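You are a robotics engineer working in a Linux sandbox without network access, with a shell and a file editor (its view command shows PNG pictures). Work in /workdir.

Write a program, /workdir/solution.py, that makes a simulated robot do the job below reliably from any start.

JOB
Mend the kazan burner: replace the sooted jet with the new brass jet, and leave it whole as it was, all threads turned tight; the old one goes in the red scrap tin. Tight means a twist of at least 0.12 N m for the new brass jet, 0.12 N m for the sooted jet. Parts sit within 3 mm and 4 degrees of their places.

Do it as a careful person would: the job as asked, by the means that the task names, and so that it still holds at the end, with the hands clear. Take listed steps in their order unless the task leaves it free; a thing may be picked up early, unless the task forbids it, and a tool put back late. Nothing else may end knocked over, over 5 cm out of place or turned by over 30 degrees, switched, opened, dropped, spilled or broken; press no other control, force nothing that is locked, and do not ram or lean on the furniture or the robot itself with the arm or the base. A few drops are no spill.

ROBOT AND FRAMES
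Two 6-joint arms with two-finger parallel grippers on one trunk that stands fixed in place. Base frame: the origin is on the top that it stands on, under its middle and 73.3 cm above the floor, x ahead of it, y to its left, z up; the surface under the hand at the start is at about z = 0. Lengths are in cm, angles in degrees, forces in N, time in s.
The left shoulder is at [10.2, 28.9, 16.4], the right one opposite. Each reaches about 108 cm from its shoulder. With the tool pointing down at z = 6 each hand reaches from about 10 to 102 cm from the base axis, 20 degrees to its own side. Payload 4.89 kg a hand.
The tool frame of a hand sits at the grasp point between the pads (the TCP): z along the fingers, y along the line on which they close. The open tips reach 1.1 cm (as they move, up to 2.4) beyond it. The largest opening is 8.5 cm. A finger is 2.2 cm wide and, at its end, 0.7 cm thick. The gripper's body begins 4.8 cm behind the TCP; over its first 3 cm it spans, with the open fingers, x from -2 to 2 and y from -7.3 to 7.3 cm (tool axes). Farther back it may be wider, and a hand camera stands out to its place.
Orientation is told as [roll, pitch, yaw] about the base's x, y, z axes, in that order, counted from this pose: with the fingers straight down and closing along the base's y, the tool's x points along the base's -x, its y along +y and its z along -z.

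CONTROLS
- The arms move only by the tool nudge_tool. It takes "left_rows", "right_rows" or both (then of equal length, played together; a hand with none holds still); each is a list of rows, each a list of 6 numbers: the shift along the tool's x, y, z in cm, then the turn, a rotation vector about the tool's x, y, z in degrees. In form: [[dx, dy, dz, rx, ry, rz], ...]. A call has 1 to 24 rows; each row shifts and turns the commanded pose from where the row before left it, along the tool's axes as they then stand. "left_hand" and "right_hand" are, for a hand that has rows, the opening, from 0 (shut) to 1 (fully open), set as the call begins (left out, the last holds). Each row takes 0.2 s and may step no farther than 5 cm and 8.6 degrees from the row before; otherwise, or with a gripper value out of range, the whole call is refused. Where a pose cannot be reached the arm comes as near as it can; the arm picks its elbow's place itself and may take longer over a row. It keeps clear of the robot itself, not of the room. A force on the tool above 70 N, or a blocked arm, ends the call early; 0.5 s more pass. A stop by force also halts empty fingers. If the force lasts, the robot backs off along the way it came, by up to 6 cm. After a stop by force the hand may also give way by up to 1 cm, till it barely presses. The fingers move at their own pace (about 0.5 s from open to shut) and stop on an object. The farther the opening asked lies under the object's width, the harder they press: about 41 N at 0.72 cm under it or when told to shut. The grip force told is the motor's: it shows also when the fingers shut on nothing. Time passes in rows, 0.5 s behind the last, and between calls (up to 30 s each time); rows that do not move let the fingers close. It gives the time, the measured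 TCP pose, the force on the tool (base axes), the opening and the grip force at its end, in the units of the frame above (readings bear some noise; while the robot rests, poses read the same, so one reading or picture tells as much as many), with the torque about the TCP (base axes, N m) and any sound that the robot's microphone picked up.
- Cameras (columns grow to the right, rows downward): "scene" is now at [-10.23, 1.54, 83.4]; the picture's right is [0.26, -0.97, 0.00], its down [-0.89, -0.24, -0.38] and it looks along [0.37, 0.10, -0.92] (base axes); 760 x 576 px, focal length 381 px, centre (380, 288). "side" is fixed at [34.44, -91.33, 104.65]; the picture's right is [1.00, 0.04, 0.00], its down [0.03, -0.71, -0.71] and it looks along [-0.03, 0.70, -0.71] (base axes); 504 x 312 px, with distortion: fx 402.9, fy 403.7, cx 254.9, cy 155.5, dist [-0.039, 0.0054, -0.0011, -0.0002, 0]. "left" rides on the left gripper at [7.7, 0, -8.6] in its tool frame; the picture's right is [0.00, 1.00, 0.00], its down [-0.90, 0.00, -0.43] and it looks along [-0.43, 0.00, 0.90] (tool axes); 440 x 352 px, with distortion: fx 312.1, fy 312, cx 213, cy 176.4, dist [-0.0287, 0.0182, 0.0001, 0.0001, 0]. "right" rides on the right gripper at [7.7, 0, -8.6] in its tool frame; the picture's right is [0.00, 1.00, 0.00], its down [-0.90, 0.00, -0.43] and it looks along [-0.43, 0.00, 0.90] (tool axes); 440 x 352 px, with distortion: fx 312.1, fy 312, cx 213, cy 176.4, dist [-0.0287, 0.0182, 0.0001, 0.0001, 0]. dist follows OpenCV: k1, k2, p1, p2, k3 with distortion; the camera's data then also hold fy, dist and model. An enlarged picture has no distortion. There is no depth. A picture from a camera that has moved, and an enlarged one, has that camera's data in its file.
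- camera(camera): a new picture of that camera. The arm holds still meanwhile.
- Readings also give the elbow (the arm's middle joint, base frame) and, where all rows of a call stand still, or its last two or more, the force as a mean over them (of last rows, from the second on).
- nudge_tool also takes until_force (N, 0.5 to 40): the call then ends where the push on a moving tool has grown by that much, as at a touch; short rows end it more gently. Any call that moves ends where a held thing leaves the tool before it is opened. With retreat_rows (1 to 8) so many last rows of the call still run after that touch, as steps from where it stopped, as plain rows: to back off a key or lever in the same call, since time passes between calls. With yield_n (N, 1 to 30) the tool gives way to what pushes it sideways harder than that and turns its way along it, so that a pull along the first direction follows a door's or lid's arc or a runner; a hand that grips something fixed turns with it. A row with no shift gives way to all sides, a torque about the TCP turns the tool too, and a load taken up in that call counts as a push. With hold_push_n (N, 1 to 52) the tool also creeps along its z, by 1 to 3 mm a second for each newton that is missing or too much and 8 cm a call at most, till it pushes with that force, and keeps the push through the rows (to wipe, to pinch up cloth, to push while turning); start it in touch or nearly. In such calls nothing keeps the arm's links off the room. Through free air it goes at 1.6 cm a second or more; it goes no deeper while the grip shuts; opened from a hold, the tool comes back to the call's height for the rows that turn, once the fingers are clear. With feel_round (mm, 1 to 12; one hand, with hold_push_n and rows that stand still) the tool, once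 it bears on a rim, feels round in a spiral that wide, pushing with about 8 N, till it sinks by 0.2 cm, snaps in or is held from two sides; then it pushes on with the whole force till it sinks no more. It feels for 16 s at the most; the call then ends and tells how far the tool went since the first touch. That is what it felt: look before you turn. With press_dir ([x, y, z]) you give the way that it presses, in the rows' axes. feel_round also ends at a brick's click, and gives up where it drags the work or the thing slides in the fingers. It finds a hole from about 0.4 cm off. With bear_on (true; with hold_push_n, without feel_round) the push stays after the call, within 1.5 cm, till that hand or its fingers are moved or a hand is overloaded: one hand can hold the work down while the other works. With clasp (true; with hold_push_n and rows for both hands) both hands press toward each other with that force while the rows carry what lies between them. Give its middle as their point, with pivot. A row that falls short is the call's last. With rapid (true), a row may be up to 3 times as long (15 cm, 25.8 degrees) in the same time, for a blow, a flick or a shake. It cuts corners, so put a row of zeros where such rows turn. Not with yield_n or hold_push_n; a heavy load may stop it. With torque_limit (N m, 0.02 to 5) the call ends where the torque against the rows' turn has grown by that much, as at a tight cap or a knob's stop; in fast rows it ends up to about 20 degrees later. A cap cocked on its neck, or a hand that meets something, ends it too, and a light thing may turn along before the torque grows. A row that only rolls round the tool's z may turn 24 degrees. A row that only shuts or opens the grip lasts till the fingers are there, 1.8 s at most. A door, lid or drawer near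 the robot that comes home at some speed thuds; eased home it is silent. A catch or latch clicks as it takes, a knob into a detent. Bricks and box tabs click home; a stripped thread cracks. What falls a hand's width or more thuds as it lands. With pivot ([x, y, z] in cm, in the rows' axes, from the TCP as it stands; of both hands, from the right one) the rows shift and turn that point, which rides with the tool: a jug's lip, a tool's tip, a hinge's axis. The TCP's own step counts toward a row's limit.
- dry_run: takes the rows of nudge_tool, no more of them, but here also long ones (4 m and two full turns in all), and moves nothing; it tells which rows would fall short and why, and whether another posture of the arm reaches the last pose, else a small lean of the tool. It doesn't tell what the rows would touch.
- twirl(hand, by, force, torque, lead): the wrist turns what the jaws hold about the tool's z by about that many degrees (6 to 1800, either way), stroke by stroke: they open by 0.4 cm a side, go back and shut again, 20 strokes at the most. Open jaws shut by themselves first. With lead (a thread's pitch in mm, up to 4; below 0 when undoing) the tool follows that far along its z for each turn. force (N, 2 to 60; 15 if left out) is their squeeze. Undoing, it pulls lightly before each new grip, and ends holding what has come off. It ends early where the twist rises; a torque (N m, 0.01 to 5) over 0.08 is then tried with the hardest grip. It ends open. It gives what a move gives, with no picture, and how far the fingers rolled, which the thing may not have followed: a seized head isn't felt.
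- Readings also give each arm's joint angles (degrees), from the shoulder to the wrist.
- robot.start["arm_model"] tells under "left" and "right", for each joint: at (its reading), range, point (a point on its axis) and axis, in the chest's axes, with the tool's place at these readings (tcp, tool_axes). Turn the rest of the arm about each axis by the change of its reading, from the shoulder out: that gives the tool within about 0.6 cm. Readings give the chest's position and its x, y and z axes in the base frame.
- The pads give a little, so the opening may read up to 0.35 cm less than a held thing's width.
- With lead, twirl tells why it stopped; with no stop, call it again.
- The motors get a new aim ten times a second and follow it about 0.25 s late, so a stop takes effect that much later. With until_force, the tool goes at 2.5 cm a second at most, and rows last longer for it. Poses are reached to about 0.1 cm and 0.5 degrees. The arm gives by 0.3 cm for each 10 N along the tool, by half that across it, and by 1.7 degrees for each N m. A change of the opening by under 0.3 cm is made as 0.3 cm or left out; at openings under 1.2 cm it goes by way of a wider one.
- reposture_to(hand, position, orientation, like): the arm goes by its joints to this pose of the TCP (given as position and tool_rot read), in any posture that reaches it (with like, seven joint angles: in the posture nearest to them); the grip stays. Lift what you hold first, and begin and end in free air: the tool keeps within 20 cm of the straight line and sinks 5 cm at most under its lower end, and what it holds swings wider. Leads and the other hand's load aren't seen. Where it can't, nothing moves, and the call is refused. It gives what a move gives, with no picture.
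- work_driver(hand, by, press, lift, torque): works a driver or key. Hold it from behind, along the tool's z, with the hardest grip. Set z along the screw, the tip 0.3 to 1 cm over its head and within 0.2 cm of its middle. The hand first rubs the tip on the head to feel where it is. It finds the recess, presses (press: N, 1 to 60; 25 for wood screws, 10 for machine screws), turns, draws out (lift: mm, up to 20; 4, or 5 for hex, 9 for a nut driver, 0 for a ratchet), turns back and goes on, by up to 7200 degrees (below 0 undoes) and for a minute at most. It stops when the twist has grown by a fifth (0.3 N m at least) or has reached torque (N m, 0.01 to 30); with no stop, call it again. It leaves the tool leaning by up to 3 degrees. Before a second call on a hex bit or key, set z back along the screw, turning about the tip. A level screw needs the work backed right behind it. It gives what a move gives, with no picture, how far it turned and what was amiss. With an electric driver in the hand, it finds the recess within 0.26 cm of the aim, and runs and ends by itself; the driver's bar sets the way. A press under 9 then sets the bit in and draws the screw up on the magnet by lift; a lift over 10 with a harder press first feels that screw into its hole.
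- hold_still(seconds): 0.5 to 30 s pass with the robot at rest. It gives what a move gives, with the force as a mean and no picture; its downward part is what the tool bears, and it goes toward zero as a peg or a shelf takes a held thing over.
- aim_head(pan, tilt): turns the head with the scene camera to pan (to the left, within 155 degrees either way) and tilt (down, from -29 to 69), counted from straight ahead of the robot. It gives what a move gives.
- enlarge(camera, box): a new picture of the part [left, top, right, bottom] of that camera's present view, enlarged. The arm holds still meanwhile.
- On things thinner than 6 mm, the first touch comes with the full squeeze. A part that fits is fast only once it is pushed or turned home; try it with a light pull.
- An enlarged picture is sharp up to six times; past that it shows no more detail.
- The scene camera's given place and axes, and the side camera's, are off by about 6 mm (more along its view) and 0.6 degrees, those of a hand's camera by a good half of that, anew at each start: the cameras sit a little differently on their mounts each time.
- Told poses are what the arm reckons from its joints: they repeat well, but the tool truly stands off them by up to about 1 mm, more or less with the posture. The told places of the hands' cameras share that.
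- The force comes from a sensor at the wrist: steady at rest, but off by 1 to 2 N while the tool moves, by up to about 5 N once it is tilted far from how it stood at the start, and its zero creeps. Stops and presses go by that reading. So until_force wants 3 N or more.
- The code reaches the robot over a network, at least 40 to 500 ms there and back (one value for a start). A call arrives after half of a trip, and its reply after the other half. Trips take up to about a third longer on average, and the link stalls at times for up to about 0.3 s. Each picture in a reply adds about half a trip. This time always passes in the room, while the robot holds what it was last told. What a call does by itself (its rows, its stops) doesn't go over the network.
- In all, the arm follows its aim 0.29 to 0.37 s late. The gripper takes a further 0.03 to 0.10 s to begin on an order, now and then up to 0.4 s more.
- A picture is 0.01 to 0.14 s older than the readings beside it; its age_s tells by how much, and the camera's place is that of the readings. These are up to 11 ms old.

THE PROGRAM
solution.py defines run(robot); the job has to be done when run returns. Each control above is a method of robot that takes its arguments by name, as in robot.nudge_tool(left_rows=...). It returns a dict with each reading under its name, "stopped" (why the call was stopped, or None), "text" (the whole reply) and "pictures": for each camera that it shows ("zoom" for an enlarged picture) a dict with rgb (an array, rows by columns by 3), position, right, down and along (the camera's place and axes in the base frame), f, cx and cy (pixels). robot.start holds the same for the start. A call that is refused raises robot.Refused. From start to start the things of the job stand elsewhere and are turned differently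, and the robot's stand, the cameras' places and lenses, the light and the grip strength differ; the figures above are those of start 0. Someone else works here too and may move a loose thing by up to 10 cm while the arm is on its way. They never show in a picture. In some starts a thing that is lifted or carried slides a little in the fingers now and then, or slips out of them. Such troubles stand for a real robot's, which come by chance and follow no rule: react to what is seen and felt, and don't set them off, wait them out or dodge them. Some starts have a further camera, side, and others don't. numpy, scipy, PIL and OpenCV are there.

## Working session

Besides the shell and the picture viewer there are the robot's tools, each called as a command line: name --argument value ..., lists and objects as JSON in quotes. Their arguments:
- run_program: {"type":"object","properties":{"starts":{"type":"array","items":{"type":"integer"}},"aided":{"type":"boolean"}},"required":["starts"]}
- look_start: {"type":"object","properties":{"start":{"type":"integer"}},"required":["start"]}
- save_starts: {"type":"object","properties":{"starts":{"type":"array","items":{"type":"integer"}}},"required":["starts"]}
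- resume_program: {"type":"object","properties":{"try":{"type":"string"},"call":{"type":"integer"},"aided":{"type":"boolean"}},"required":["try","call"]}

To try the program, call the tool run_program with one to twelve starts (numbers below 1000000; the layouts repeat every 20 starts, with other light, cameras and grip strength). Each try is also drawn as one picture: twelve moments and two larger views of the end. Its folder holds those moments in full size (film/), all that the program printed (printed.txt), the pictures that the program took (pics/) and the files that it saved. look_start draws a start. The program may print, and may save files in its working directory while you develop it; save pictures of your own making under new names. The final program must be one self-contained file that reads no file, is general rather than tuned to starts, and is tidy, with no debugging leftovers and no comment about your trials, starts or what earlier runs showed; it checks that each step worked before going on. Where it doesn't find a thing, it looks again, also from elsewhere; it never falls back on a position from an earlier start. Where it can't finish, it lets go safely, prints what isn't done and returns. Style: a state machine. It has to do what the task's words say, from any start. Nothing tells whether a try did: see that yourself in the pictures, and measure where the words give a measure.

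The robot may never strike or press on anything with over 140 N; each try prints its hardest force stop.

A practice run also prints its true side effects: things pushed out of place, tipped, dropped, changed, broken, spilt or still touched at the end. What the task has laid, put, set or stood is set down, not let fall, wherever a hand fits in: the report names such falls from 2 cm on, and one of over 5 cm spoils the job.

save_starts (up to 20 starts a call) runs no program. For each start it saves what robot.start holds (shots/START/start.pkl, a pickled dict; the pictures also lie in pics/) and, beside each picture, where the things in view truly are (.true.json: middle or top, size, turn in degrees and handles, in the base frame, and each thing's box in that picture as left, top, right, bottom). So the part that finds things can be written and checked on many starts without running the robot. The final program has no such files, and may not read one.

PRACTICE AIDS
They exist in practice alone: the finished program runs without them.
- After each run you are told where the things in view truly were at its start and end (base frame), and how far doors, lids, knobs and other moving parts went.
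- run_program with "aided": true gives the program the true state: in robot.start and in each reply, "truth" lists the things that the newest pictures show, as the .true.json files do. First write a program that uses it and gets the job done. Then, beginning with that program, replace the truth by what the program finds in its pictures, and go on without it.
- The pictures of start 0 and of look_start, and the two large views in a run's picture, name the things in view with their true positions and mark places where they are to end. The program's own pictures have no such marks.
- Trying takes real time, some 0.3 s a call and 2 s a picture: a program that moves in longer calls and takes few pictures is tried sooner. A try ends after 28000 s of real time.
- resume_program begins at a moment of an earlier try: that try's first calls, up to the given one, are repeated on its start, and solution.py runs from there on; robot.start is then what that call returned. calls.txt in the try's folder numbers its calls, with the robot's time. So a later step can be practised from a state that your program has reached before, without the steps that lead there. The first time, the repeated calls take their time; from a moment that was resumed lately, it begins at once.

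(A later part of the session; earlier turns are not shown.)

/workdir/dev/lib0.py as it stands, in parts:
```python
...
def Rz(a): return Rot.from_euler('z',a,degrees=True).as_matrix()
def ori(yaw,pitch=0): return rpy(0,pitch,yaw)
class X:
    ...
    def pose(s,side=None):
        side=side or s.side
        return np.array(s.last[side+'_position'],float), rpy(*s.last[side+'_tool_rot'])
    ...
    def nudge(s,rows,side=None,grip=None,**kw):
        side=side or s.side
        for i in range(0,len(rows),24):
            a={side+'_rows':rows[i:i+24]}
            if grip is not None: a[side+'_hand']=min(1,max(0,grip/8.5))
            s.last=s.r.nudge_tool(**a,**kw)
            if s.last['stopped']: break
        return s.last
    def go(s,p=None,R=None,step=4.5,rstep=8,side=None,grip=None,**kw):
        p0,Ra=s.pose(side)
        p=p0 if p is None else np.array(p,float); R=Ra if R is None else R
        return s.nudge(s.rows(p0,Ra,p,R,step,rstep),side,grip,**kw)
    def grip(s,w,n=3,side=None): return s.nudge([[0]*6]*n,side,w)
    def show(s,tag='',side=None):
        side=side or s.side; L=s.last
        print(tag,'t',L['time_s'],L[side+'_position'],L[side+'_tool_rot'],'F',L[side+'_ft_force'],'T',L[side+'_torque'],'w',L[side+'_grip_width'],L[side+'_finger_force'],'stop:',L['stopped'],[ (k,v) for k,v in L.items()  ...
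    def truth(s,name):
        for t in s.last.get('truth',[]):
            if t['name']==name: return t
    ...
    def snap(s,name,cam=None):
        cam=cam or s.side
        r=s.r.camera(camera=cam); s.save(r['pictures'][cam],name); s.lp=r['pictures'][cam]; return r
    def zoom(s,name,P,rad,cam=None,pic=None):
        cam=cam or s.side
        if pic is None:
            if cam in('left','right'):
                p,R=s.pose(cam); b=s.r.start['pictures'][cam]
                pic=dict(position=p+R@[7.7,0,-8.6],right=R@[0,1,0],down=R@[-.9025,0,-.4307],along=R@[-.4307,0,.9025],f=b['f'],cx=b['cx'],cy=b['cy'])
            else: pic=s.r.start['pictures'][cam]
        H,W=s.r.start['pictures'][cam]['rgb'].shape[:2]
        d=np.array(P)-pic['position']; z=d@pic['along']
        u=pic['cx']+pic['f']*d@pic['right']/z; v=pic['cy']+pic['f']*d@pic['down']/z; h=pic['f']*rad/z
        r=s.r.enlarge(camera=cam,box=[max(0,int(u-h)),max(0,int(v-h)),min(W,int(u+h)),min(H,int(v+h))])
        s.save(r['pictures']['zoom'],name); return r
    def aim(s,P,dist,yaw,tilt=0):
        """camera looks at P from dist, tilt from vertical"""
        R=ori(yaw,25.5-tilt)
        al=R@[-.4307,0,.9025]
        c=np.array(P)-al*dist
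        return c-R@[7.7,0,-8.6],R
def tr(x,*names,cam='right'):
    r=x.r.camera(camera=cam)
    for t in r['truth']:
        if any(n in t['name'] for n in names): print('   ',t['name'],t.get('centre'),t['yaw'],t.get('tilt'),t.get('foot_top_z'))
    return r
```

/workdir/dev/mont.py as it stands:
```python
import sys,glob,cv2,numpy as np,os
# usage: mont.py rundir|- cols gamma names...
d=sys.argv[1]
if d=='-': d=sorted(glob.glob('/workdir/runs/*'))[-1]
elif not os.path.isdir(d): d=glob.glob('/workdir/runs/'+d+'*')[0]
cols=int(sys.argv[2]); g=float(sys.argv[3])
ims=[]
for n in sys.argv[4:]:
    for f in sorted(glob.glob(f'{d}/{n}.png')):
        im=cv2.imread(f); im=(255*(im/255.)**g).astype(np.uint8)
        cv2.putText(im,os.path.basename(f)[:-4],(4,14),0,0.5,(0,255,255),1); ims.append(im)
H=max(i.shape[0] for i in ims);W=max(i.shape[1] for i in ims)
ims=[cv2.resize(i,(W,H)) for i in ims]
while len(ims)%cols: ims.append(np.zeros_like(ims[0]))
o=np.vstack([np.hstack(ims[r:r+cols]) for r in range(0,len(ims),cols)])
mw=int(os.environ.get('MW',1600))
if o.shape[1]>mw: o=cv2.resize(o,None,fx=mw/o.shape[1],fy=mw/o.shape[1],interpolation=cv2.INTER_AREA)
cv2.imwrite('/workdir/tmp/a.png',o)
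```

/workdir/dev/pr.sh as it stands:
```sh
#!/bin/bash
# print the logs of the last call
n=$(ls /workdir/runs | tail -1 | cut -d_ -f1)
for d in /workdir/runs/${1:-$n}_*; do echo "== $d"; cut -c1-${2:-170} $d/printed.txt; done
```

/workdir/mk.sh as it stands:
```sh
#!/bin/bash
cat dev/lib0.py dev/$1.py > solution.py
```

run_program --starts '[1,2,21,22]' --aided true

```text
start 1: the program ran to its end; ended at 24 s after 16 calls; force stops 0; side effects: gorelka ring is still touched; picture: runs/008_start1/film.png
truly, at the start (base frame, cm): burner head middle [37.0, 15.0, 6.9], turned -90.0 degrees; brass flame ring middle [37.0, 15.0, 10.9], turned -90.0 degrees; flame cap middle [37.0, 15.0, 11.8], turned -90.0 degrees; kazan support ring middle [37.0, 15.0, 13.5], turned -90.0 degrees; new brass jet middle [25.0, 0.0, 1.2], turned -105.0 degrees; gorelka scrap top [29.0, -15.0, 0.4], turned -90.0 degrees; leaflet middle [60.0, -19.1, 13.3], turned -84.0 degrees; red scrap tin middle [29.0, -15.0, 1.3], turned -90.0 degrees
truly, at the end (base frame, cm): burner head middle [37.0, 15.0, 6.9], turned -90.0 degrees; brass flame ring middle [37.0, 15.0, 10.9], turned -90.0 degrees; flame cap middle [37.0, 15.0, 11.8], turned -90.0 degrees; kazan support ring middle [36.9, 15.1, 18.0], turned -90.0 degrees; new brass jet middle [25.0, 0.0, 1.2], turned -105.0 degrees; gorelka scrap top [29.0, -15.0, 0.4], turned -90.0 degrees; red scrap tin middle [29.0, -15.0, 1.3], turned -90.0 degrees
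at t 9.5 [37.09, 21.61, 14.61] [0.1, 0.0, -0.1] F [0.5, -0.1, 0.7] T [0.0, 0.06, 0.01] w 6.45 0.1 stop: None []
grip t 11.4 [37.09, 21.58, 14.55] [0.2, 0.0, -0.1] F [-0.6, 0.6, 1.6] T [-0.04, -0.02, -0.19] w 5.59 36.5 stop: None []
lift t 13.4 [37.0, 21.7, 19.03] [0.6, 0.0, -0.1] F [0.3, 0.4, -5.6] T [0.32, 0.02, -0.04] w 5.56 36.1 stop: None []
    kazan support ring [36.9, 15.2, 17.9] -90.0 1 [16.1, 19.8]
carry t 16.0 [46.93, 43.64, 18.72] [0.1, -0.1, -0.1] F [0.2, -0.2, -5.0] T [0.42, 0.04, -0.01] w 5.56 36.5 stop: None []
    kazan support ring [46.9, 37.2, 17.7] -90.0 1 [15.8, 19.5]
carry t 18.8 [37.02, 21.54, 19.12] [0.0, 0.0, -0.1] F [0.4, 0.3, -5.7] T [0.3, 0.09, -0.01] w 5.56 36.7 stop: None []
    kazan support ring [37.0, 15.1, 18.1] -90.0 1 [16.3, 19.9]
carry t 21.4 [47.0, 43.65, 19.02] [0.0, 0.1, -0.1] F [0.1, -0.1, -4.6] T [0.37, 0.0, 0.01] w 5.56 36.8 stop: None []
    kazan support ring [47.0, 37.2, 18.0] -90.0 1 [16.2, 19.8]
carry t 24.1 [36.98, 21.54, 19.07] [0.0, 0.1, -0.1] F [0.5, 0.0, -5.3] T [0.38, 0.09, -0.03] w 5.56 36.7 stop: None []
    kazan support ring [36.9, 15.1, 18.0] -90.0 1 [16.2, 19.9]

start 2: the program ran to its end; ended at 30 s after 16 calls; force stops 0; side effects: gorelka ring is still touched; picture: runs/008_start2/film.png
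truly, at the start (base frame, cm): burner head middle [37.0, 15.0, 6.9], turned -90.0 degrees; brass flame ring middle [37.0, 15.0, 10.9], turned -90.0 degrees; flame cap middle [37.0, 15.0, 11.8], turned -90.0 degrees; kazan support ring middle [37.0, 15.0, 13.5], turned -90.0 degrees; new brass jet middle [27.5, -3.7, 1.2], turned 153.0 degrees; gorelka scrap top [29.0, -15.0, 0.4], turned -90.0 degrees; leaflet middle [65.1, 1.1, 13.3], turned -93.0 degrees
truly, at the end (base frame, cm): burner head middle [37.0, 15.0, 6.9], turned -90.0 degrees; brass flame ring middle [37.0, 15.0, 10.9], turned -90.0 degrees; flame cap middle [37.0, 15.0, 11.8], turned -90.0 degrees; kazan support ring middle [36.9, 15.3, 17.8], turned -89.0 degrees; new brass jet middle [27.5, -3.7, 1.2], turned 153.0 degrees; gorelka scrap top [29.0, -15.0, 0.4], turned -90.0 degrees; leaflet middle [65.1, 1.1, 13.3], turned -93.0 degrees; red scrap tin middle [29.0, -15.0, 1.3], turned -90.0 degrees
at t 11.1 [37.12, 21.56, 14.47] [0.0, 0.0, 0.0] F [-0.3, -0.2, 0.3] T [0.01, -0.05, 0.01] w 6.43 0.1 stop: None []
grip t 13.6 [37.1, 21.53, 14.52] [0.3, -0.1, 0.0] F [1.2, -3.2, 0.0] T [-0.14, -0.07, 0.06] w 5.55 40.7 stop: None []
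lift t 16.2 [36.93, 21.76, 19.0] [0.3, 0.0, 0.0] F [-0.1, 0.2, -5.7] T [0.32, 0.0, -0.02] w 5.4 40.3 stop: None []
    kazan support ring [37.0, 15.4, 17.8] -89.0 2 [15.7, 19.9]
carry t 19.6 [47.06, 43.63, 18.92] [0.3, 0.0, 0.0] F [-0.2, 0.0, -5.8] T [0.34, -0.03, 0.01] w 5.4 40.4 stop: None []
    kazan support ring [47.1, 37.3, 17.7] -89.0 2 [15.6, 19.8]
carry t 22.8 [36.98, 21.5, 19.06] [0.0, 0.0, 0.0] F [0.0, 0.1, -6.0] T [0.32, 0.02, -0.02] w 5.4 40.3 stop: None []
    kazan support ring [37.1, 15.2, 17.9] -89.0 2 [15.7, 20.1]
carry t 26.0 [47.0, 43.69, 18.92] [-0.1, 0.0, 0.1] F [0.0, -0.4, -5.8] T [0.42, -0.01, 0.0] w 5.4 40.0 stop: None []
    kazan support ring [47.0, 37.4, 17.8] -89.0 2 [15.7, 20.0]
carry t 29.2 [36.86, 21.62, 18.97] [-0.1, 0.0, 0.0] F [-0.3, 0.2, -5.7] T [0.32, -0.04, 0.0] w 5.4 40.1 stop: None []
    kazan support ring [36.9, 15.3, 17.8] -89.0 2 [15.6, 20.0]

start 21: the program ran to its end; ended at 23 s after 16 calls; force stops 0; side effects: gorelka ring is still touched; picture: runs/008_start21/film.png
truly, at the start (base frame, cm): burner head middle [37.0, 15.0, 6.9], turned -90.0 degrees; brass flame ring middle [37.0, 15.0, 10.9], turned -90.0 degrees; flame cap middle [37.0, 15.0, 11.8], turned -90.0 degrees; kazan support ring middle [37.0, 15.0, 13.5], turned -90.0 degrees; new brass jet middle [25.0, 0.0, 1.2], turned -105.0 degrees; gorelka scrap top [29.0, -15.0, 0.4], turned -90.0 degrees; leaflet middle [60.0, -19.1, 13.3], turned -84.0 degrees; red scrap tin middle [29.0, -15.0, 1.3], turned -90.0 degrees
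truly, at the end (base frame, cm): burner head middle [37.0, 15.0, 6.9], turned -90.0 degrees; brass flame ring middle [37.0, 15.0, 10.9], turned -90.0 degrees; flame cap middle [37.0, 15.0, 11.8], turned -90.0 degrees; kazan support ring middle [37.0, 15.2, 18.0], turned -90.0 degrees; new brass jet middle [25.0, 0.0, 1.2], turned -105.0 degrees; gorelka scrap top [29.0, -15.0, 0.4], turned -90.0 degrees; red scrap tin middle [29.0, -15.0, 1.3], turned -90.0 degrees
at t 9.4 [37.0, 21.5, 14.51] [0.0, 0.0, 0.0] F [0.0, -0.1, 0.2] T [0.0, -0.04, 0.01] w 6.45 0.0 stop: None []
grip t 11.3 [36.98, 21.51, 14.52] [0.2, 0.0, 0.0] F [-0.4, -0.1, -0.1] T [0.2, -0.07, -0.08] w 5.56 39.8 stop: None []
lift t 13.1 [37.06, 21.66, 18.97] [0.6, 0.0, 0.0] F [0.0, -0.4, -6.1] T [0.39, -0.03, 0.01] w 5.56 40.0 stop: None []
    kazan support ring [37.0, 15.3, 17.9] -90.0 0 [16.1, 19.7]
carry t 15.6 [46.99, 43.61, 18.74] [0.3, -0.2, 0.0] F [-0.4, -0.3, -6.0] T [0.4, -0.1, 0.02] w 5.56 39.7 stop: None []
    kazan support ring [47.0, 37.2, 17.7] -90.0 1 [15.9, 19.5]
carry t 18.1 [36.88, 21.53, 19.17] [-0.2, 0.1, 0.0] F [-0.4, -0.7, -5.6] T [0.47, -0.07, 0.01] w 5.56 39.2 stop: None []
    kazan support ring [36.9, 15.1, 18.3] -90.0 1 [16.4, 20.1]
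carry t 20.8 [47.03, 43.6, 19.1] [-0.1, 0.0, 0.0] F [0.0, 0.2, -5.9] T [0.32, 0.01, 0.01] w 5.56 39.4 stop: None []
    kazan support ring [47.0, 37.2, 18.2] -90.0 1 [16.3, 20.0]
carry t 23.3 [37.02, 21.61, 18.94] [-0.2, 0.1, 0.0] F [0.2, 0.3, -6.1] T [0.33, 0.02, 0.02] w 5.56 39.8 stop: None []
    kazan support ring [37.0, 15.2, 18.0] -90.0 1 [16.2, 19.8]

start 22: the program ran to its end; ended at 25 s after 16 calls; force stops 0; side effects: gorelka ring is still touched; picture: runs/008_start22/film.png
truly, at the start (base frame, cm): burner head middle [37.0, 15.0, 6.9], turned -90.0 degrees; brass flame ring middle [37.0, 15.0, 10.9], turned -90.0 degrees; flame cap middle [37.0, 15.0, 11.8], turned -90.0 degrees; kazan support ring middle [37.0, 15.0, 13.5], turned -90.0 degrees; new brass jet middle [27.5, -3.7, 1.2], turned 153.0 degrees; gorelka scrap top [29.0, -15.0, 0.4], turned -90.0 degrees; leaflet middle [65.1, 1.1, 13.3], turned -93.0 degrees; red scrap tin middle [29.0, -15.0, 1.3], turned -90.0 degrees
truly, at the end (base frame, cm): burner head middle [37.0, 15.0, 6.9], turned -90.0 degrees; brass flame ring middle [37.0, 15.0, 10.9], turned -90.0 degrees; flame cap middle [37.0, 15.0, 11.8], turned -90.0 degrees; kazan support ring middle [36.9, 15.2, 17.9], turned -90.0 degrees; new brass jet middle [27.5, -3.7, 1.2], turned 153.0 degrees; gorelka scrap top [29.0, -15.0, 0.4], turned -90.0 degrees; leaflet middle [65.1, 1.1, 13.3], turned -93.0 degrees; red scrap tin middle [29.0, -15.0, 1.3], turned -90.0 degrees
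at t 9.0 [37.01, 21.61, 14.5] [0.0, 0.1, 0.0] F [-0.3, -0.5, 0.4] T [0.05, -0.03, 0.0] w 6.45 0.1 stop: None []
grip t 11.2 [37.04, 21.5, 14.69] [0.4, 0.0, 0.0] F [1.3, -3.5, 3.7] T [0.28, -0.18, 0.21] w 5.39 28.7 stop: None []
lift t 13.5 [36.91, 21.77, 18.8] [0.1, -0.1, 0.0] F [0.0, -0.9, -6.0] T [0.47, 0.04, -0.01] w 5.39 28.4 stop: None []
    kazan support ring [36.9, 15.5, 17.7] -90.0 2 [15.6, 19.8]
carry t 16.3 [47.01, 43.67, 18.95] [0.1, -0.2, 0.0] F [-1.0, -0.8, -5.6] T [0.46, -0.14, 0.0] w 5.39 27.9 stop: None []
    kazan support ring [47.1, 37.4, 17.9] -90.0 2 [15.7, 20.0]
carry t 19.1 [37.01, 21.57, 19.05] [-0.1, 0.0, 0.1] F [0.1, 0.4, -5.2] T [0.29, 0.03, -0.02] w 5.39 28.1 stop: None []
    kazan support ring [37.0, 15.3, 18.0] -90.0 2 [15.8, 20.1]
carry t 22.0 [47.07, 43.76, 19.01] [-0.1, 0.0, 0.1] F [-0.3, -0.6, -5.6] T [0.47, -0.03, -0.01] w 5.39 28.6 stop: None []
    kazan support ring [47.1, 37.4, 17.9] -90.0 2 [15.8, 20.0]
carry t 24.8 [36.88, 21.5, 18.97] [-0.1, 0.0, 0.1] F [0.3, -0.1, -5.4] T [0.36, 0.09, -0.04] w 5.39 29.2 stop: None []
    kazan support ring [36.9, 15.2, 17.9] -90.0 2 [15.8, 20.0]
```

```bash
cd /workdir; cat > dev/e6.py <<'E'
def move(x,B,r,zg,wo,to,zdown,lift,name):
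    G=B+[0,r,0]
    x.go(G+[0,0,22],ori(0),grip=wo)
    x.go(G+[0,0,zg],step=1,until_force=5);x.show('at')
    x.grip(0,4); x.show('grip')
    x.go(G+[0,0,lift],step=1); x.show('lift'); tr(x,name,cam='left')
    T=np.array([to[0],to[1]+r,0])
    x.go(T+[0,0,lift],step=3); x.go(T+[0,0,zdown+.6],step=2)
    x.go(T+[0,0,zdown-1],step=.15,until_force=8); x.show('down'); tr(x,name,cam='left')
    x.grip(wo); x.go(T+[0,0,22]); tr(x,name,cam='left')
def shots(x,P,rad,name,yaw=0,dist=24):
    for tilt in (0,55):
        p,R=x.aim(P,dist,yaw,tilt); x.go(p,R,grip=8.5); x.zoom(f'{name}{tilt}',P,rad)
    x.go(x.pose()[0]*[1,1,0]+[0,0,25],ori(0))
def run(robot):
    x=X(robot)
    B=np.array(x.truth('burner head')['centre']); B[2]=0
    x.go([30,-35,42],ori(0),side='right')
    x.go(B+[0,0,30],ori(0))
    move(x,B,6.45,14.5,6.6,(55,52),2.7,19,'support')
    move(x,B,3.5,13.45,5.2,(36,56),2.4,17,'cap')
    move(x,B,4.55,13.3,2.4,(36,42),3.3,17,'flame ring')
    move(x,B,3.7,11.4,5.2,(52,32),8.4,22.5,'head')
    shots(x,[B[0],B[1],5],4,'jet',-90)
    shots(x,[B[0],B[1],8],12,'base',-90,30)
E
./mk.sh e6
```

```text
(no output)
```

run_program --starts '[1]' --aided true

```text
start 1: the program ran to its end; ended at 107 s after 60 calls; force stops 0; side effects: none; picture: runs/009_start1/film.png
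truly, at the start (base frame, cm): burner head middle [37.0, 15.0, 6.9], turned -90.0 degrees; brass flame ring middle [37.0, 15.0, 10.9], turned -90.0 degrees; flame cap middle [37.0, 15.0, 11.8], turned -90.0 degrees; kazan support ring middle [37.0, 15.0, 13.5], turned -90.0 degrees; new brass jet middle [25.0, 0.0, 1.2], turned -105.0 degrees; gorelka scrap top [29.0, -15.0, 0.4], turned -90.0 degrees; leaflet middle [60.0, -19.1, 13.3], turned -84.0 degrees; red scrap tin middle [29.0, -15.0, 1.3], turned -90.0 degrees
truly, at the end (base frame, cm): burner head middle [52.0, 32.0, 3.9], turned -90.0 degrees; brass flame ring middle [36.0, 41.9, 0.9], turned -88.0 degrees; flame cap middle [36.0, 56.2, 0.7], turned -90.0 degrees; kazan support ring middle [55.0, 52.0, 1.7], turned -90.0 degrees; new brass jet middle [25.0, 0.0, 1.2], turned -105.0 degrees; sooted jet middle [37.0, 15.0, 6.1], turned -90.0 degrees; gorelka scrap top [29.0, -15.0, 0.4], turned -90.0 degrees
along as the tool got []
    kazan support ring [55.0, 52.0, 1.7] -90.0 0 [0.0, 3.5]
    kazan support ring [55.0, 52.0, 1.7] -90.0 0 [0.0, 3.4]
at t 32.2 [36.98, 18.49, 13.41] [-0.1, 0.1, 0.0] F [0.5, 0.0, 1.0] T [0.01, 0.04, 0.01] w 5.25 0.0 stop: None []
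grip t 33.9 [36.97, 18.5, 13.46] [-0.1, 0.1, 0.0] F [0.4, 0.3, 0.7] T [-0.01, 0.05, 0.01] w 3.93 36.5 stop: None []
lift t 35.4 [36.99, 18.5, 16.96] [0.1, 0.1, 0.0] F [0.3, 0.2, -3.5] T [0.1, 0.05, -0.03] w 3.93 36.4 stop: None []
    flame cap [37.0, 15.1, 15.2] -90.0 0 [14.6, 15.9]
down t 43.4 [35.98, 59.57, 2.34] [-0.3, -0.1, 0.0] F [0.6, 0.3, -2.5] T [0.14, 0.06, 0.0] w 3.93 36.0 stop: stopped in row 8 (left hand): the force on the tool changed by as much as was asked; the commanded pose now lies on the row's line, as far along as the tool got []
    flame cap [36.0, 56.2, 0.7] -90.0 0 [0.0, 1.4]
    flame cap [36.0, 56.2, 0.7] -90.0 0 [0.0, 1.3]
at t 53.9 [36.98, 19.54, 13.32] [0.1, 0.1, 0.0] F [0.4, 0.6, 0.5] T [-0.08, 0.06, 0.0] w 2.37 0.0 stop: None []
grip t 55.6 [36.98, 19.54, 13.31] [0.1, 0.1, -0.1] F [0.2, 0.4, 0.6] T [-0.02, 0.06, -0.04] w 0.83 37.1 stop: None []
lift t 57.1 [37.02, 19.6, 16.95] [0.0, 0.3, 0.0] F [-0.2, -0.5, -3.0] T [0.23, -0.05, -0.03] w 0.83 36.7 stop: None []
    brass flame ring [37.0, 15.0, 14.6] -90.0 0 [13.6, 15.5]
down t 63.4 [36.05, 46.48, 3.77] [-0.2, 0.3, 0.0] F [0.4, -0.2, -1.2] T [0.06, 0.02, 0.02] w 0.83 37.3 stop: stopped in row 5 (left hand): the force on the tool changed by as much as was asked; the commanded pose now lies on the row's line, as far along as the tool got []
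    brass flame ring [36.0, 41.9, 0.9] -88.0 0 [0.0, 1.8]
    brass flame ring [36.0, 41.9, 0.9] -88.0 0 [0.0, 1.8]
at t 74.1 [37.0, 18.7, 11.31] [-0.1, 0.1, 0.0] F [0.2, 0.0, 0.7] T [-0.01, 0.03, -0.02] w 5.15 0.1 stop: None []
grip t 75.9 [36.98, 18.71, 11.34] [0.0, 0.0, 0.0] F [-0.5, -0.4, 0.6] T [0.06, -0.04, -0.03] w 3.87 36.8 stop: None []
lift t 79.0 [37.0, 18.74, 22.46] [0.2, 0.0, 0.0] F [0.6, 0.2, -3.1] T [0.09, 0.07, -0.02] w 3.87 36.7 stop: None []
    burner head [37.0, 15.1, 18.0] -90.0 0 [14.1, 21.9]
down t 85.8 [51.99, 35.69, 8.36] [0.1, 0.0, 0.0] F [0.0, -0.2, -1.4] T [0.09, -0.05, -0.01] w 3.87 36.5 stop: stopped in row 8 (left hand): the force on the tool changed by as much as was asked; the commanded pose now lies on the row's line, as far along as the tool got []
    burner head [52.0, 32.0, 3.9] -90.0 0 [0.0, 7.8]
    burner head [52.0, 32.0, 3.9] -90.0 0 [0.0, 7.8]
```

```bash
cd /workdir; dev/pr.sh "" 130 | head -22; python3 dev/mont.py - 2 0.6 jet0 jet55 base0 base55; tail -3 $(ls -d runs/* | tail -1)/calls.txt
```

```text
== /workdir/runs/009_start1
at t 9.8 [37.01, 21.49, 14.52] [-0.3, 0.2, -0.1] F [0.4, 0.2, 0.7] T [-0.03, 0.04, 0.01] w 6.63 0.2 stop: None []
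grip t 11.5 [37.0, 21.49, 14.54] [0.0, 0.2, 0.0] F [-0.7, 0.3, 1.0] T [0.15, 0.03, -0.13] w 5.59 36.5 stop: None []
lift t 13.3 [37.0, 21.46, 18.91] [0.2, 0.2, 0.0] F [0.2, -0.4, -5.5] T [0.39, 0.03, -0.01] w 5.59 36.4 stop: None []
    kazan support ring [36.9, 15.0, 17.9] -90.0 0 [16.2, 19.7]
down t 21.6 [54.97, 58.46, 2.74] [-0.1, 0.1, 0.0] F [0.3, 0.3, -4.9] T [0.34, 0.02, -0.01] w 5.59 35.8 stop: stopped in row 8 (lef
    kazan support ring [55.0, 52.0, 1.7] -90.0 0 [0.0, 3.5]
    kazan support ring [55.0, 52.0, 1.7] -90.0 0 [0.0, 3.4]
at t 32.2 [36.98, 18.49, 13.41] [-0.1, 0.1, 0.0] F [0.5, 0.0, 1.0] T [0.01, 0.04, 0.01] w 5.25 0.0 stop: None []
grip t 33.9 [36.97, 18.5, 13.46] [-0.1, 0.1, 0.0] F [0.4, 0.3, 0.7] T [-0.01, 0.05, 0.01] w 3.93 36.5 stop: None []
lift t 35.4 [36.99, 18.5, 16.96] [0.1, 0.1, 0.0] F [0.3, 0.2, -3.5] T [0.1, 0.05, -0.03] w 3.93 36.4 stop: None []
    flame cap [37.0, 15.1, 15.2] -90.0 0 [14.6, 15.9]
down t 43.4 [35.98, 59.57, 2.34] [-0.3, -0.1, 0.0] F [0.6, 0.3, -2.5] T [0.14, 0.06, 0.0] w 3.93 36.0 stop: stopped in row 8 (left
    flame cap [36.0, 56.2, 0.7] -90.0 0 [0.0, 1.4]
    flame cap [36.0, 56.2, 0.7] -90.0 0 [0.0, 1.3]
at t 53.9 [36.98, 19.54, 13.32] [0.1, 0.1, 0.0] F [0.4, 0.6, 0.5] T [-0.08, 0.06, 0.0] w 2.37 0.0 stop: None []
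grip t 55.6 [36.98, 19.54, 13.31] [0.1, 0.1, -0.1] F [0.2, 0.4, 0.6] T [-0.02, 0.06, -0.04] w 0.83 37.1 stop: None []
lift t 57.1 [37.02, 19.6, 16.95] [0.0, 0.3, 0.0] F [-0.2, -0.5, -3.0] T [0.23, -0.05, -0.03] w 0.83 36.7 stop: None []
    brass flame ring [37.0, 15.0, 14.6] -90.0 0 [13.6, 15.5]
down t 63.4 [36.05, 46.48, 3.77] [-0.2, 0.3, 0.0] F [0.4, -0.2, -1.2] T [0.06, 0.02, 0.02] w 0.83 37.3 stop: stopped in row 5 (lef
    brass flame ring [36.0, 41.9, 0.9] -88.0 0 [0.0, 1.8]
    brass flame ring [36.0, 41.9, 0.9] -88.0 0 [0.0, 1.8]
58 103.4 s nudge_tool
59 103.5 s enlarge
60 106.8 s nudge_tool
```

View /workdir/tmp/a.png

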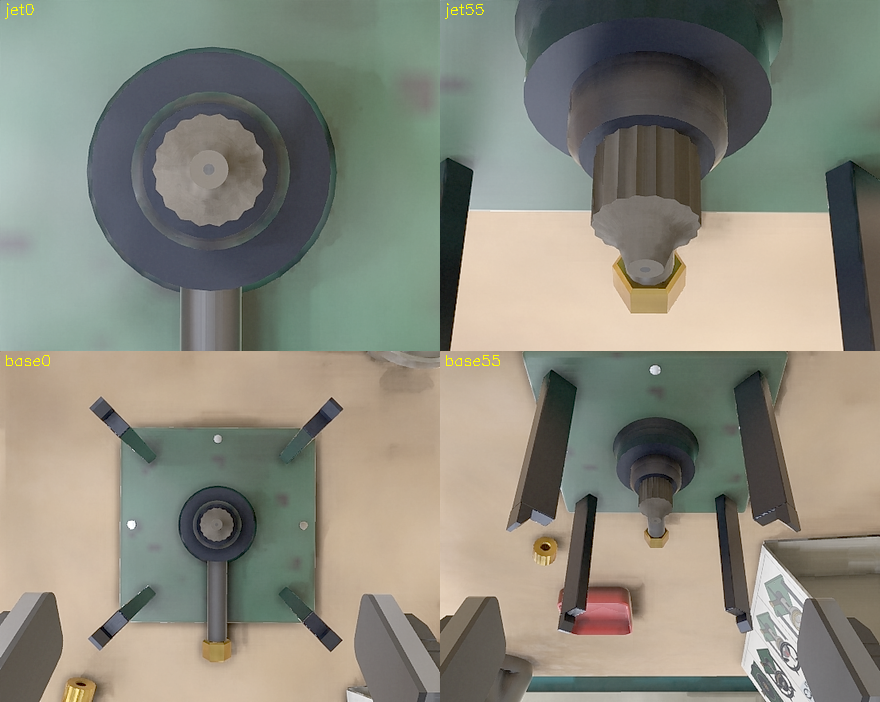

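```bash
cd /workdir; cat > dev/e7.py <<'E'
def run(robot):
    x=X(robot)
    B=np.array([37.,15,0])
    x.go([36,-10,30],ori(0),side='right')
    x.go([37,-8,17],ori(90,-45),side='right')
    x.go(B+[0,0,22],ori(0),grip=3.6)
    x.go(B+[0,0,7.3],step=1,until_force=5);x.show('at')
    x.snap('h0'); x.zoom('r0',B+[0,0,10],12,cam='right')
    x.grip(0,4); x.show('grip')
    for i in range(6):
        x.nudge([[0,0,0,0,0,-5]]*2+[[0]*6]*2); x.show('turn')
    tr(x,'soot')
    for i in range(5):
        x.last=r=robot.twirl(hand='left',by=-360,lead=-1.0,force=30,torque=0.6)
        x.show('twirl'); print([l for l in r['text'].split('\n') if ':' not in l[:22]]); tr(x,'soot'); x.zoom(f'r{i+1}',B+[0,0,6],3,cam='right')
        if r['left_finger_force']>5: break
    print(r['text'])
E
./mk.sh e7
```

```text
(no output)
```

resume_program --try "009_start1" --call 60 --aided true

```text
start 1: the program crashed; ended at 121 s after 5 calls; force stops 0; side effects: none; picture: runs/010_start1/film.png
truly, at the start (base frame, cm): burner head middle [37.0, 15.0, 6.9], turned -90.0 degrees; brass flame ring middle [37.0, 15.0, 10.9], turned -90.0 degrees; flame cap middle [37.0, 15.0, 11.8], turned -90.0 degrees; kazan support ring middle [37.0, 15.0, 13.5], turned -90.0 degrees; new brass jet middle [25.0, 0.0, 1.2], turned -105.0 degrees; gorelka scrap top [29.0, -15.0, 0.4], turned -90.0 degrees; leaflet middle [60.0, -19.1, 13.3], turned -84.0 degrees; red scrap tin middle [29.0, -15.0, 1.3], turned -90.0 degrees
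truly, at the end (base frame, cm): burner head middle [52.0, 32.0, 3.9], turned -90.0 degrees; brass flame ring middle [36.0, 41.9, 0.9], turned -88.0 degrees; flame cap middle [36.0, 56.2, 0.7], turned -90.0 degrees; kazan support ring middle [55.0, 52.0, 1.7], turned -90.0 degrees; new brass jet middle [25.0, 0.0, 1.2], turned -105.0 degrees; sooted jet middle [37.0, 15.0, 6.1], turned -90.0 degrees; gorelka scrap top [29.0, -15.0, 0.4], turned -90.0 degrees; red scrap tin middle [29.0, -15.0, 1.3], turned -90.0 degrees; leaflet middle [60.0, -19.1, 13.3], turned -84.0 degrees
at t 120.8 [37.1, 14.96, 7.35] [0.0, 0.1, -0.3] F [0.3, 0.1, 0.0] T [-0.02, 0.04, 0.0] w 3.59 0.1 stop: None []
Traceback (most recent call last):
  File "solution.py", line 77, in run
    x.snap('h0'); x.zoom('r0',B+[0,0,10],12,cam='right')
                  ~~~~~~^^^^^^^^^^^^^^^^^^^^^^^^^^^^^^^^
  File "solution.py", line 51, in zoom
    p,R=s.pose(cam); b=s.r.start['pictures'][cam]
                       ~~~~~~~~~~~~~~~~~~~~~^^^^^
KeyError: 'right'
```

```bash
cd /workdir; dev/pr.sh "" 330 | head -32; python3 dev/mont.py - 3 0.6 h0 'r?'; tail -3 $(ls -d runs/* | tail -1)/calls.txt
```

```text
== /workdir/runs/010_start1
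at t 120.8 [37.1, 14.96, 7.35] [0.0, 0.1, -0.3] F [0.3, 0.1, 0.0] T [-0.02, 0.04, 0.0] w 3.59 0.1 stop: None []
Traceback (most recent call last):
  File "solution.py", line 77, in run
    x.snap('h0'); x.zoom('r0',B+[0,0,10],12,cam='right')
                  ~~~~~~^^^^^^^^^^^^^^^^^^^^^^^^^^^^^^^^
  File "solution.py", line 51, in zoom
    p,R=s.pose(cam); b=s.r.start['pictures'][cam]
                       ~~~~~~~~~~~~~~~~~~~~~^^^^^
KeyError: 'right'
63 114.2 s nudge_tool
64 120.8 s nudge_tool
65 120.9 s camera
```

View /workdir/tmp/a.png

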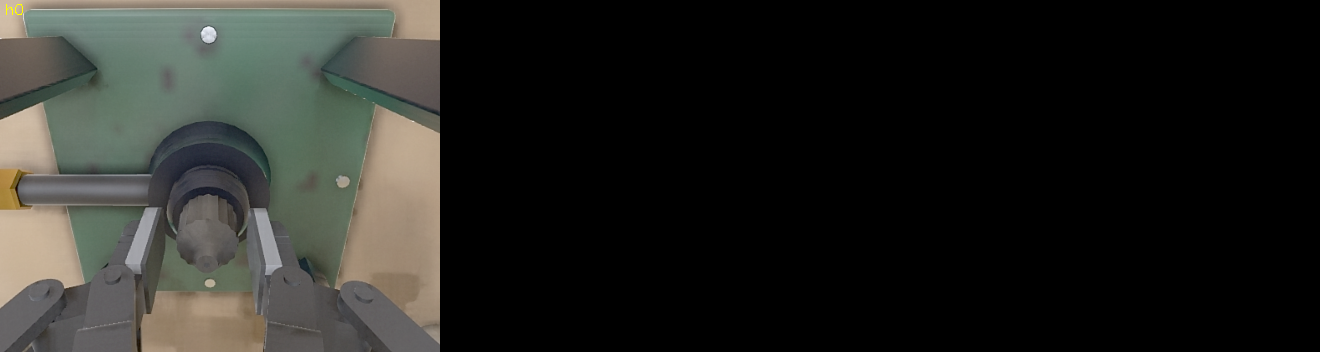

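```bash
cd /workdir; python3 - <<'E'
s=open('dev/lib0.py').read()
s=s.replace("b=s.r.start['pictures'][cam]","b=dict(f=312.1,cx=213,cy=176.4)").replace("H,W=s.r.start['pictures'][cam]['rgb'].shape[:2]","H,W=(352,440) if cam in ('left','right') else (576,760)")
open('dev/lib0.py','w').write(s)
import pickle
for i in range(0,20,3):
    p=pickle.load(open(f'shots/{i}/start.pkl','rb'))['pictures']
    print([(c,p[c]['f'],p[c]['cx'],p[c]['cy'],p[c]['rgb'].shape,p[c].get('dist')) for c in ('left',)])
E
./mk.sh e7
```

```text
[('left', 312.1, 213.0, 176.4, (352, 440, 3), array([-0.0287,  0.0182,  0.0001,  0.0001,  0.    ]))]
[('left', 312.1, 213.0, 176.4, (352, 440, 3), array([-0.0287,  0.0182,  0.0001,  0.0001,  0.    ]))]
[('left', 312.1, 213.0, 176.4, (352, 440, 3), array([-0.0287,  0.0182,  0.0001,  0.0001,  0.    ]))]
[('left', 312.1, 213.0, 176.4, (352, 440, 3), array([-0.0287,  0.0182,  0.0001,  0.0001,  0.    ]))]
[('left', 312.1, 213.0, 176.4, (352, 440, 3), array([-0.0287,  0.0182,  0.0001,  0.0001,  0.    ]))]
[('left', 312.1, 213.0, 176.4, (352, 440, 3), array([-0.0287,  0.0182,  0.0001,  0.0001,  0.    ]))]
[('left', 312.1, 213.0, 176.4, (352, 440, 3), array([-0.0287,  0.0182,  0.0001,  0.0001,  0.    ]))]
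```

resume_program --try "009_start1" --call 60 --aided true

```text
start 1: the program ran to its end; ended at 255 s after 26 calls; force stops 0; side effects: gorelka old jet is still touched; picture: runs/011_start1/film.png
truly, at the start (base frame, cm): burner head middle [37.0, 15.0, 6.9], turned -90.0 degrees; brass flame ring middle [37.0, 15.0, 10.9], turned -90.0 degrees; flame cap middle [37.0, 15.0, 11.8], turned -90.0 degrees; kazan support ring middle [37.0, 15.0, 13.5], turned -90.0 degrees; new brass jet middle [25.0, 0.0, 1.2], turned -105.0 degrees; gorelka scrap top [29.0, -15.0, 0.4], turned -90.0 degrees; leaflet middle [60.0, -19.1, 13.3], turned -84.0 degrees; red scrap tin middle [29.0, -15.0, 1.3], turned -90.0 degrees
truly, at the end (base frame, cm): burner head middle [52.0, 32.0, 3.9], turned -90.0 degrees; brass flame ring middle [36.0, 41.9, 0.9], turned -88.0 degrees; flame cap middle [36.0, 56.2, 0.7], turned -90.0 degrees; kazan support ring middle [55.0, 52.0, 1.7], turned -90.0 degrees; new brass jet middle [25.0, 0.0, 1.2], turned -105.0 degrees; sooted jet middle [37.0, 15.0, 7.0], turned -141.0 degrees; gorelka scrap top [29.0, -15.0, 0.4], turned -90.0 degrees; red scrap tin middle [29.0, -15.0, 1.3], turned -90.0 degrees; leaflet middle [60.0, -19.1, 13.3], turned -84.0 degrees
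at t 120.8 [37.1, 14.96, 7.35] [0.0, 0.1, -0.3] F [0.3, 0.1, 0.0] T [-0.02, 0.04, 0.0] w 3.59 0.1 stop: None []
grip t 123.0 [37.11, 15.03, 7.38] [0.2, 0.1, -0.3] F [0.3, 3.0, 0.5] T [0.06, -0.02, -0.01] w 2.39 36.5 stop: None []
turn t 124.5 [37.11, 15.05, 7.38] [0.1, 0.0, 9.6] F [1.4, 4.8, 0.6] T [-0.08, 0.06, -0.2] w 2.39 36.6 stop: None []
turn t 126.0 [37.11, 15.07, 7.38] [0.2, 0.1, 19.9] F [-2.0, 6.4, 1.8] T [-0.11, 0.0, -0.09] w 2.39 36.9 stop: None []
turn t 127.5 [37.1, 15.1, 7.38] [0.1, 0.1, 29.8] F [-3.0, 5.9, 4.5] T [-0.01, 0.0, -0.05] w 2.39 37.0 stop: None []
turn t 129.1 [37.09, 15.11, 7.38] [0.1, 0.0, 39.8] F [-3.0, 6.3, 3.8] T [-0.04, 0.01, -0.04] w 2.39 36.3 stop: None []
turn t 130.6 [37.08, 15.12, 7.38] [0.1, 0.0, 50.0] F [-2.6, 5.9, 4.3] T [-0.01, 0.04, -0.06] w 2.39 36.4 stop: None []
turn t 132.1 [37.06, 15.13, 7.39] [0.2, 0.0, 60.0] F [-2.0, 5.9, 3.9] T [-0.02, 0.14, -0.06] w 2.39 36.7 stop: None []
    sooted jet [37.0, 15.0, 6.1] -30.0 0 [4.6, 7.6]
twirl t 166.2 [37.03, 15.05, 7.5] [-0.2, -0.2, 59.6] F [0.5, -0.2, 0.5] T [0.04, 0.06, -0.02] w 3.59 0.1 stop: None []
[]
    sooted jet [37.0, 15.0, 6.2] -30.0 0 [4.7, 7.7]
twirl t 200.7 [37.0, 15.04, 7.6] [0.1, -0.7, 59.6] F [0.5, -0.2, 0.1] T [0.03, 0.05, -0.03] w 3.59 0.0 stop: None []
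[]
    sooted jet [37.0, 15.0, 6.4] -30.0 0 [4.9, 7.9]
twirl t 235.7 [36.99, 15.01, 7.79] [0.7, -1.0, 59.3] F [0.3, -0.1, 0.4] T [0.03, 0.02, 0.0] w 3.59 0.1 stop: None []
[]
    sooted jet [37.0, 15.0, 6.5] -31.0 0 [5.0, 8.0]
twirl t 255.1 [36.99, 15.02, 8.3] [-0.4, -1.0, 129.5] F [0.2, 0.0, -0.6] T [-0.01, 0.03, -0.02] w 2.39 36.3 stop: it has come off its thread and is still held []
[]
    sooted jet [37.0, 15.0, 7.0] -141.0 2 [5.4, 8.6]
time_s: 255.1
left_position: [36.99, 15.02, 8.3]
left_tool_rot: [-0.4, -1.0, 129.5]
left_ft_force: [0.2, 0.0, -0.6]
left_torque: [-0.01, 0.03, -0.02]
left_grip_width: 2.39
left_finger_force: 36.3
left_joint angles: [22.5, 0.2, 0.0, 131.9, 131.4, 90.8, 152.0]
left_elbow: [5.91, 41.3, 58.9]
right_position: [37.05, -8.02, 17.07]
right_tool_rot: [-0.4, -45.1, 90.2]
right_ft_force: [-1.3, -0.4, 0.3]
right_torque: [-0.02, -0.16, -0.11]
right_grip_width: 8.53
right_finger_force: 0.0
right_joint angles: [6.2, -9.9, 0.0, 140.0, 136.6, 45.3, -81.1]
right_elbow: [-1.32, -42.09, 58.3]
chest position: [-0.01, -0.01, 16.4]
chest axes: [[1.0, 0.0, 0.0], [0.0, 1.0, 0.0], [0.0, 0.0, 1.0]]
fingers rolled: -250.0
strokes: 2
stopped: it has come off its thread and is still held
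```

```bash
cd /workdir; dev/pr.sh "" 330 | head -24; python3 dev/mont.py - 3 0.6 'r?'; tail -3 $(ls -d runs/* | tail -1)/calls.txt
```

```text
== /workdir/runs/011_start1
at t 120.8 [37.1, 14.96, 7.35] [0.0, 0.1, -0.3] F [0.3, 0.1, 0.0] T [-0.02, 0.04, 0.0] w 3.59 0.1 stop: None []
grip t 123.0 [37.11, 15.03, 7.38] [0.2, 0.1, -0.3] F [0.3, 3.0, 0.5] T [0.06, -0.02, -0.01] w 2.39 36.5 stop: None []
turn t 124.5 [37.11, 15.05, 7.38] [0.1, 0.0, 9.6] F [1.4, 4.8, 0.6] T [-0.08, 0.06, -0.2] w 2.39 36.6 stop: None []
turn t 126.0 [37.11, 15.07, 7.38] [0.2, 0.1, 19.9] F [-2.0, 6.4, 1.8] T [-0.11, 0.0, -0.09] w 2.39 36.9 stop: None []
turn t 127.5 [37.1, 15.1, 7.38] [0.1, 0.1, 29.8] F [-3.0, 5.9, 4.5] T [-0.01, 0.0, -0.05] w 2.39 37.0 stop: None []
turn t 129.1 [37.09, 15.11, 7.38] [0.1, 0.0, 39.8] F [-3.0, 6.3, 3.8] T [-0.04, 0.01, -0.04] w 2.39 36.3 stop: None []
turn t 130.6 [37.08, 15.12, 7.38] [0.1, 0.0, 50.0] F [-2.6, 5.9, 4.3] T [-0.01, 0.04, -0.06] w 2.39 36.4 stop: None []
turn t 132.1 [37.06, 15.13, 7.39] [0.2, 0.0, 60.0] F [-2.0, 5.9, 3.9] T [-0.02, 0.14, -0.06] w 2.39 36.7 stop: None []
    sooted jet [37.0, 15.0, 6.1] -30.0 0 [4.6, 7.6]
twirl t 166.2 [37.03, 15.05, 7.5] [-0.2, -0.2, 59.6] F [0.5, -0.2, 0.5] T [0.04, 0.06, -0.02] w 3.59 0.1 stop: None []
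[]
    sooted jet [37.0, 15.0, 6.2] -30.0 0 [4.7, 7.7]
twirl t 200.7 [37.0, 15.04, 7.6] [0.1, -0.7, 59.6] F [0.5, -0.2, 0.1] T [0.03, 0.05, -0.03] w 3.59 0.0 stop: None []
[]
    sooted jet [37.0, 15.0, 6.4] -30.0 0 [4.9, 7.9]
twirl t 235.7 [36.99, 15.01, 7.79] [0.7, -1.0, 59.3] F [0.3, -0.1, 0.4] T [0.03, 0.02, 0.0] w 3.59 0.1 stop: None []
[]
    sooted jet [37.0, 15.0, 6.5] -31.0 0 [5.0, 8.0]
twirl t 255.1 [36.99, 15.02, 8.3] [-0.4, -1.0, 129.5] F [0.2, 0.0, -0.6] T [-0.01, 0.03, -0.02] w 2.39 36.3 stop: it has come off its thread and is still held []
[]
    sooted jet [37.0, 15.0, 7.0] -141.0 2 [5.4, 8.6]
time_s: 255.1
left_position: [36.99, 15.02, 8.3]
84 255.1 s twirl
85 255.1 s camera
86 255.3 s enlarge
```

View /workdir/tmp/a.png

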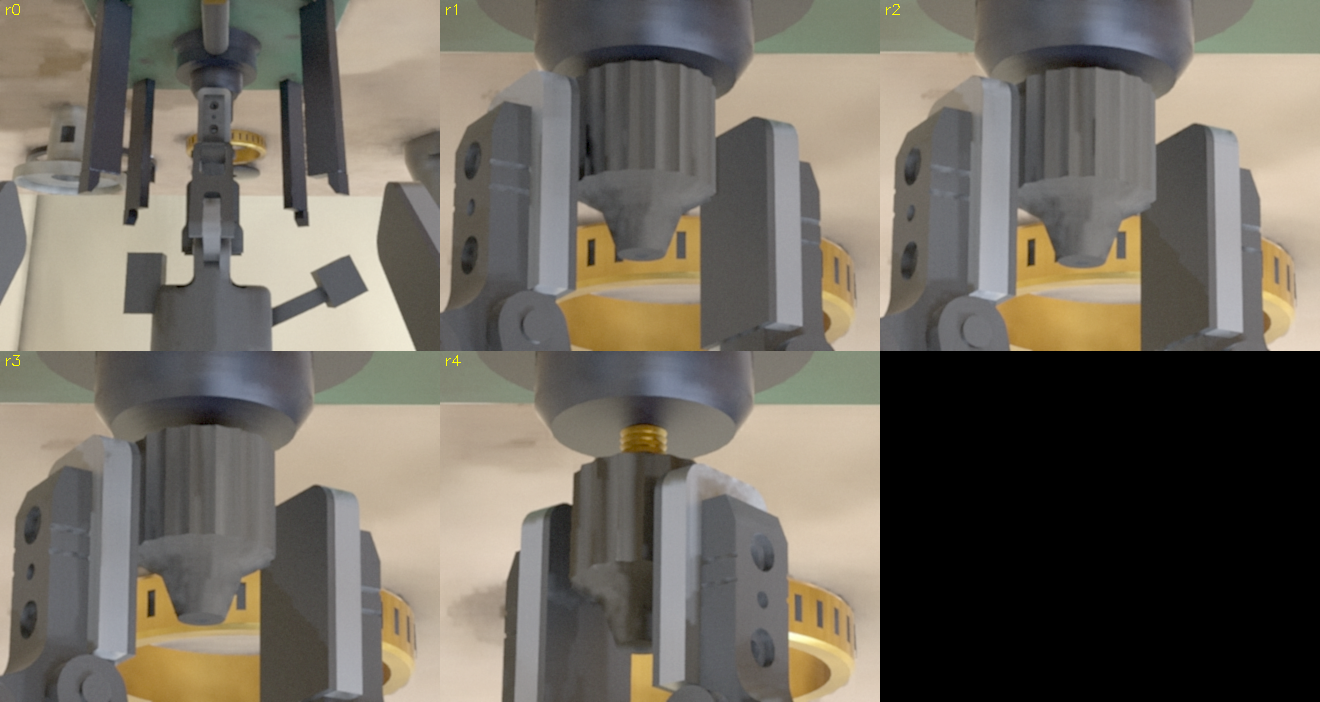

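```bash
cd /workdir; cat > dev/e8.py <<'E'
def run(robot):
    x=X(robot)
    B=np.array([37.,15,0])
    x.go(x.pose()[0]+[0,0,2],step=.5); x.zoom('r0',B+[0,0,6],3,cam='right')
    x.go(B+[0,0,20]); x.go([37,-10,32],ori(90,-45),side='right'); x.go([30,-38,40],ori(0),side='right')
    x.go(B+[0,0,20],ori(0))
    x.go([29,-15,20]); x.go([29,-15,4]); x.go([29,-15,2],step=.15,until_force=4); x.show('tin'); x.grip(3.6); x.go([29,-15,15]); tr(x,'soot',cam='left')
    J=np.array([25.,0,0]); yaw=-105; a=Rz(yaw)@[1,0,0]
    x.go(J+[0,0,15],ori(yaw+180),grip=4)
    P=J-0.5*a
    x.go(P+[0,0,2.75],step=1.5,until_force=5); x.snap('h0'); x.grip(0,4); x.show('jet')
    x.go(P+[0,0,20]); W=np.array([22,25,0.])
    x.go(W+[0,0,20],ori(90)); x.go(W+[0,0,3.3]); x.go(W+[0,0,2],step=.15,until_force=4); x.grip(4); x.go(W+[0,0,10]); r=tr(x,'brass jet',cam='left')
    t=[t for t in r['truth'] if 'brass jet' in t['name']][0]; J=np.array(t['centre']); J[2]=0; a=Rz(t['yaw'])@[1,0,0]; yaw=t['yaw']+180
    Ra=ori(yaw,-45); Rb=ori(yaw,45)
    # lowest pad corner: 1.85 from the base, .25 over the table
    base=J-1.5*a
    tcp=base+1.85*a+[0,0,.25]-Ra@[1.1,0,2.38]
    x.go(tcp-Ra@[0,0,5],Ra); x.go(tcp,step=.6,until_force=5); x.show('tilt'); x.snap('h1'); x.grip(0,4); x.show('jet')
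    off=Ra.T@(base+[0,0,1.2]-tcp); print(off)
    x.go(tcp+[0,0,4]); x.snap('h2'); tgt=J-Rb@off
    x.go(tgt+[0,0,4],Rb); x.snap('h3'); tr(x,'brass jet',cam='left'); x.go(tgt+[0,0,.6]);x.go(tgt+[0,0,-.5],step=.15,until_force=4); x.show('stand'); print(tgt); tr(x,'brass jet',cam='left')
    x.grip(4); x.go(x.pose()[0]-Rb@[0,0,5]); x.go(J+[0,0,10],ori(yaw));  r=tr(x,'brass jet',cam='left')
    t=[t for t in r['truth'] if 'brass jet' in t['name']][0]; J=np.array(t['centre']); J[2]=0
    x.go(J+[0,0,2.75],step=1,until_force=5); x.show('top'); x.snap('h4');x.grip(0,4); x.show('jet'); x.go(J+[0,0,20]); x.snap('h5')
    x.go(B+[0,0,20],ori(90)); x.go(B+[0,0,9]); x.go(B+[0,0,9]); x.show('over'); x.snap('h6'); tr(x,'brass jet',cam='left')
E
./mk.sh e8
```

```text
(no output)
```

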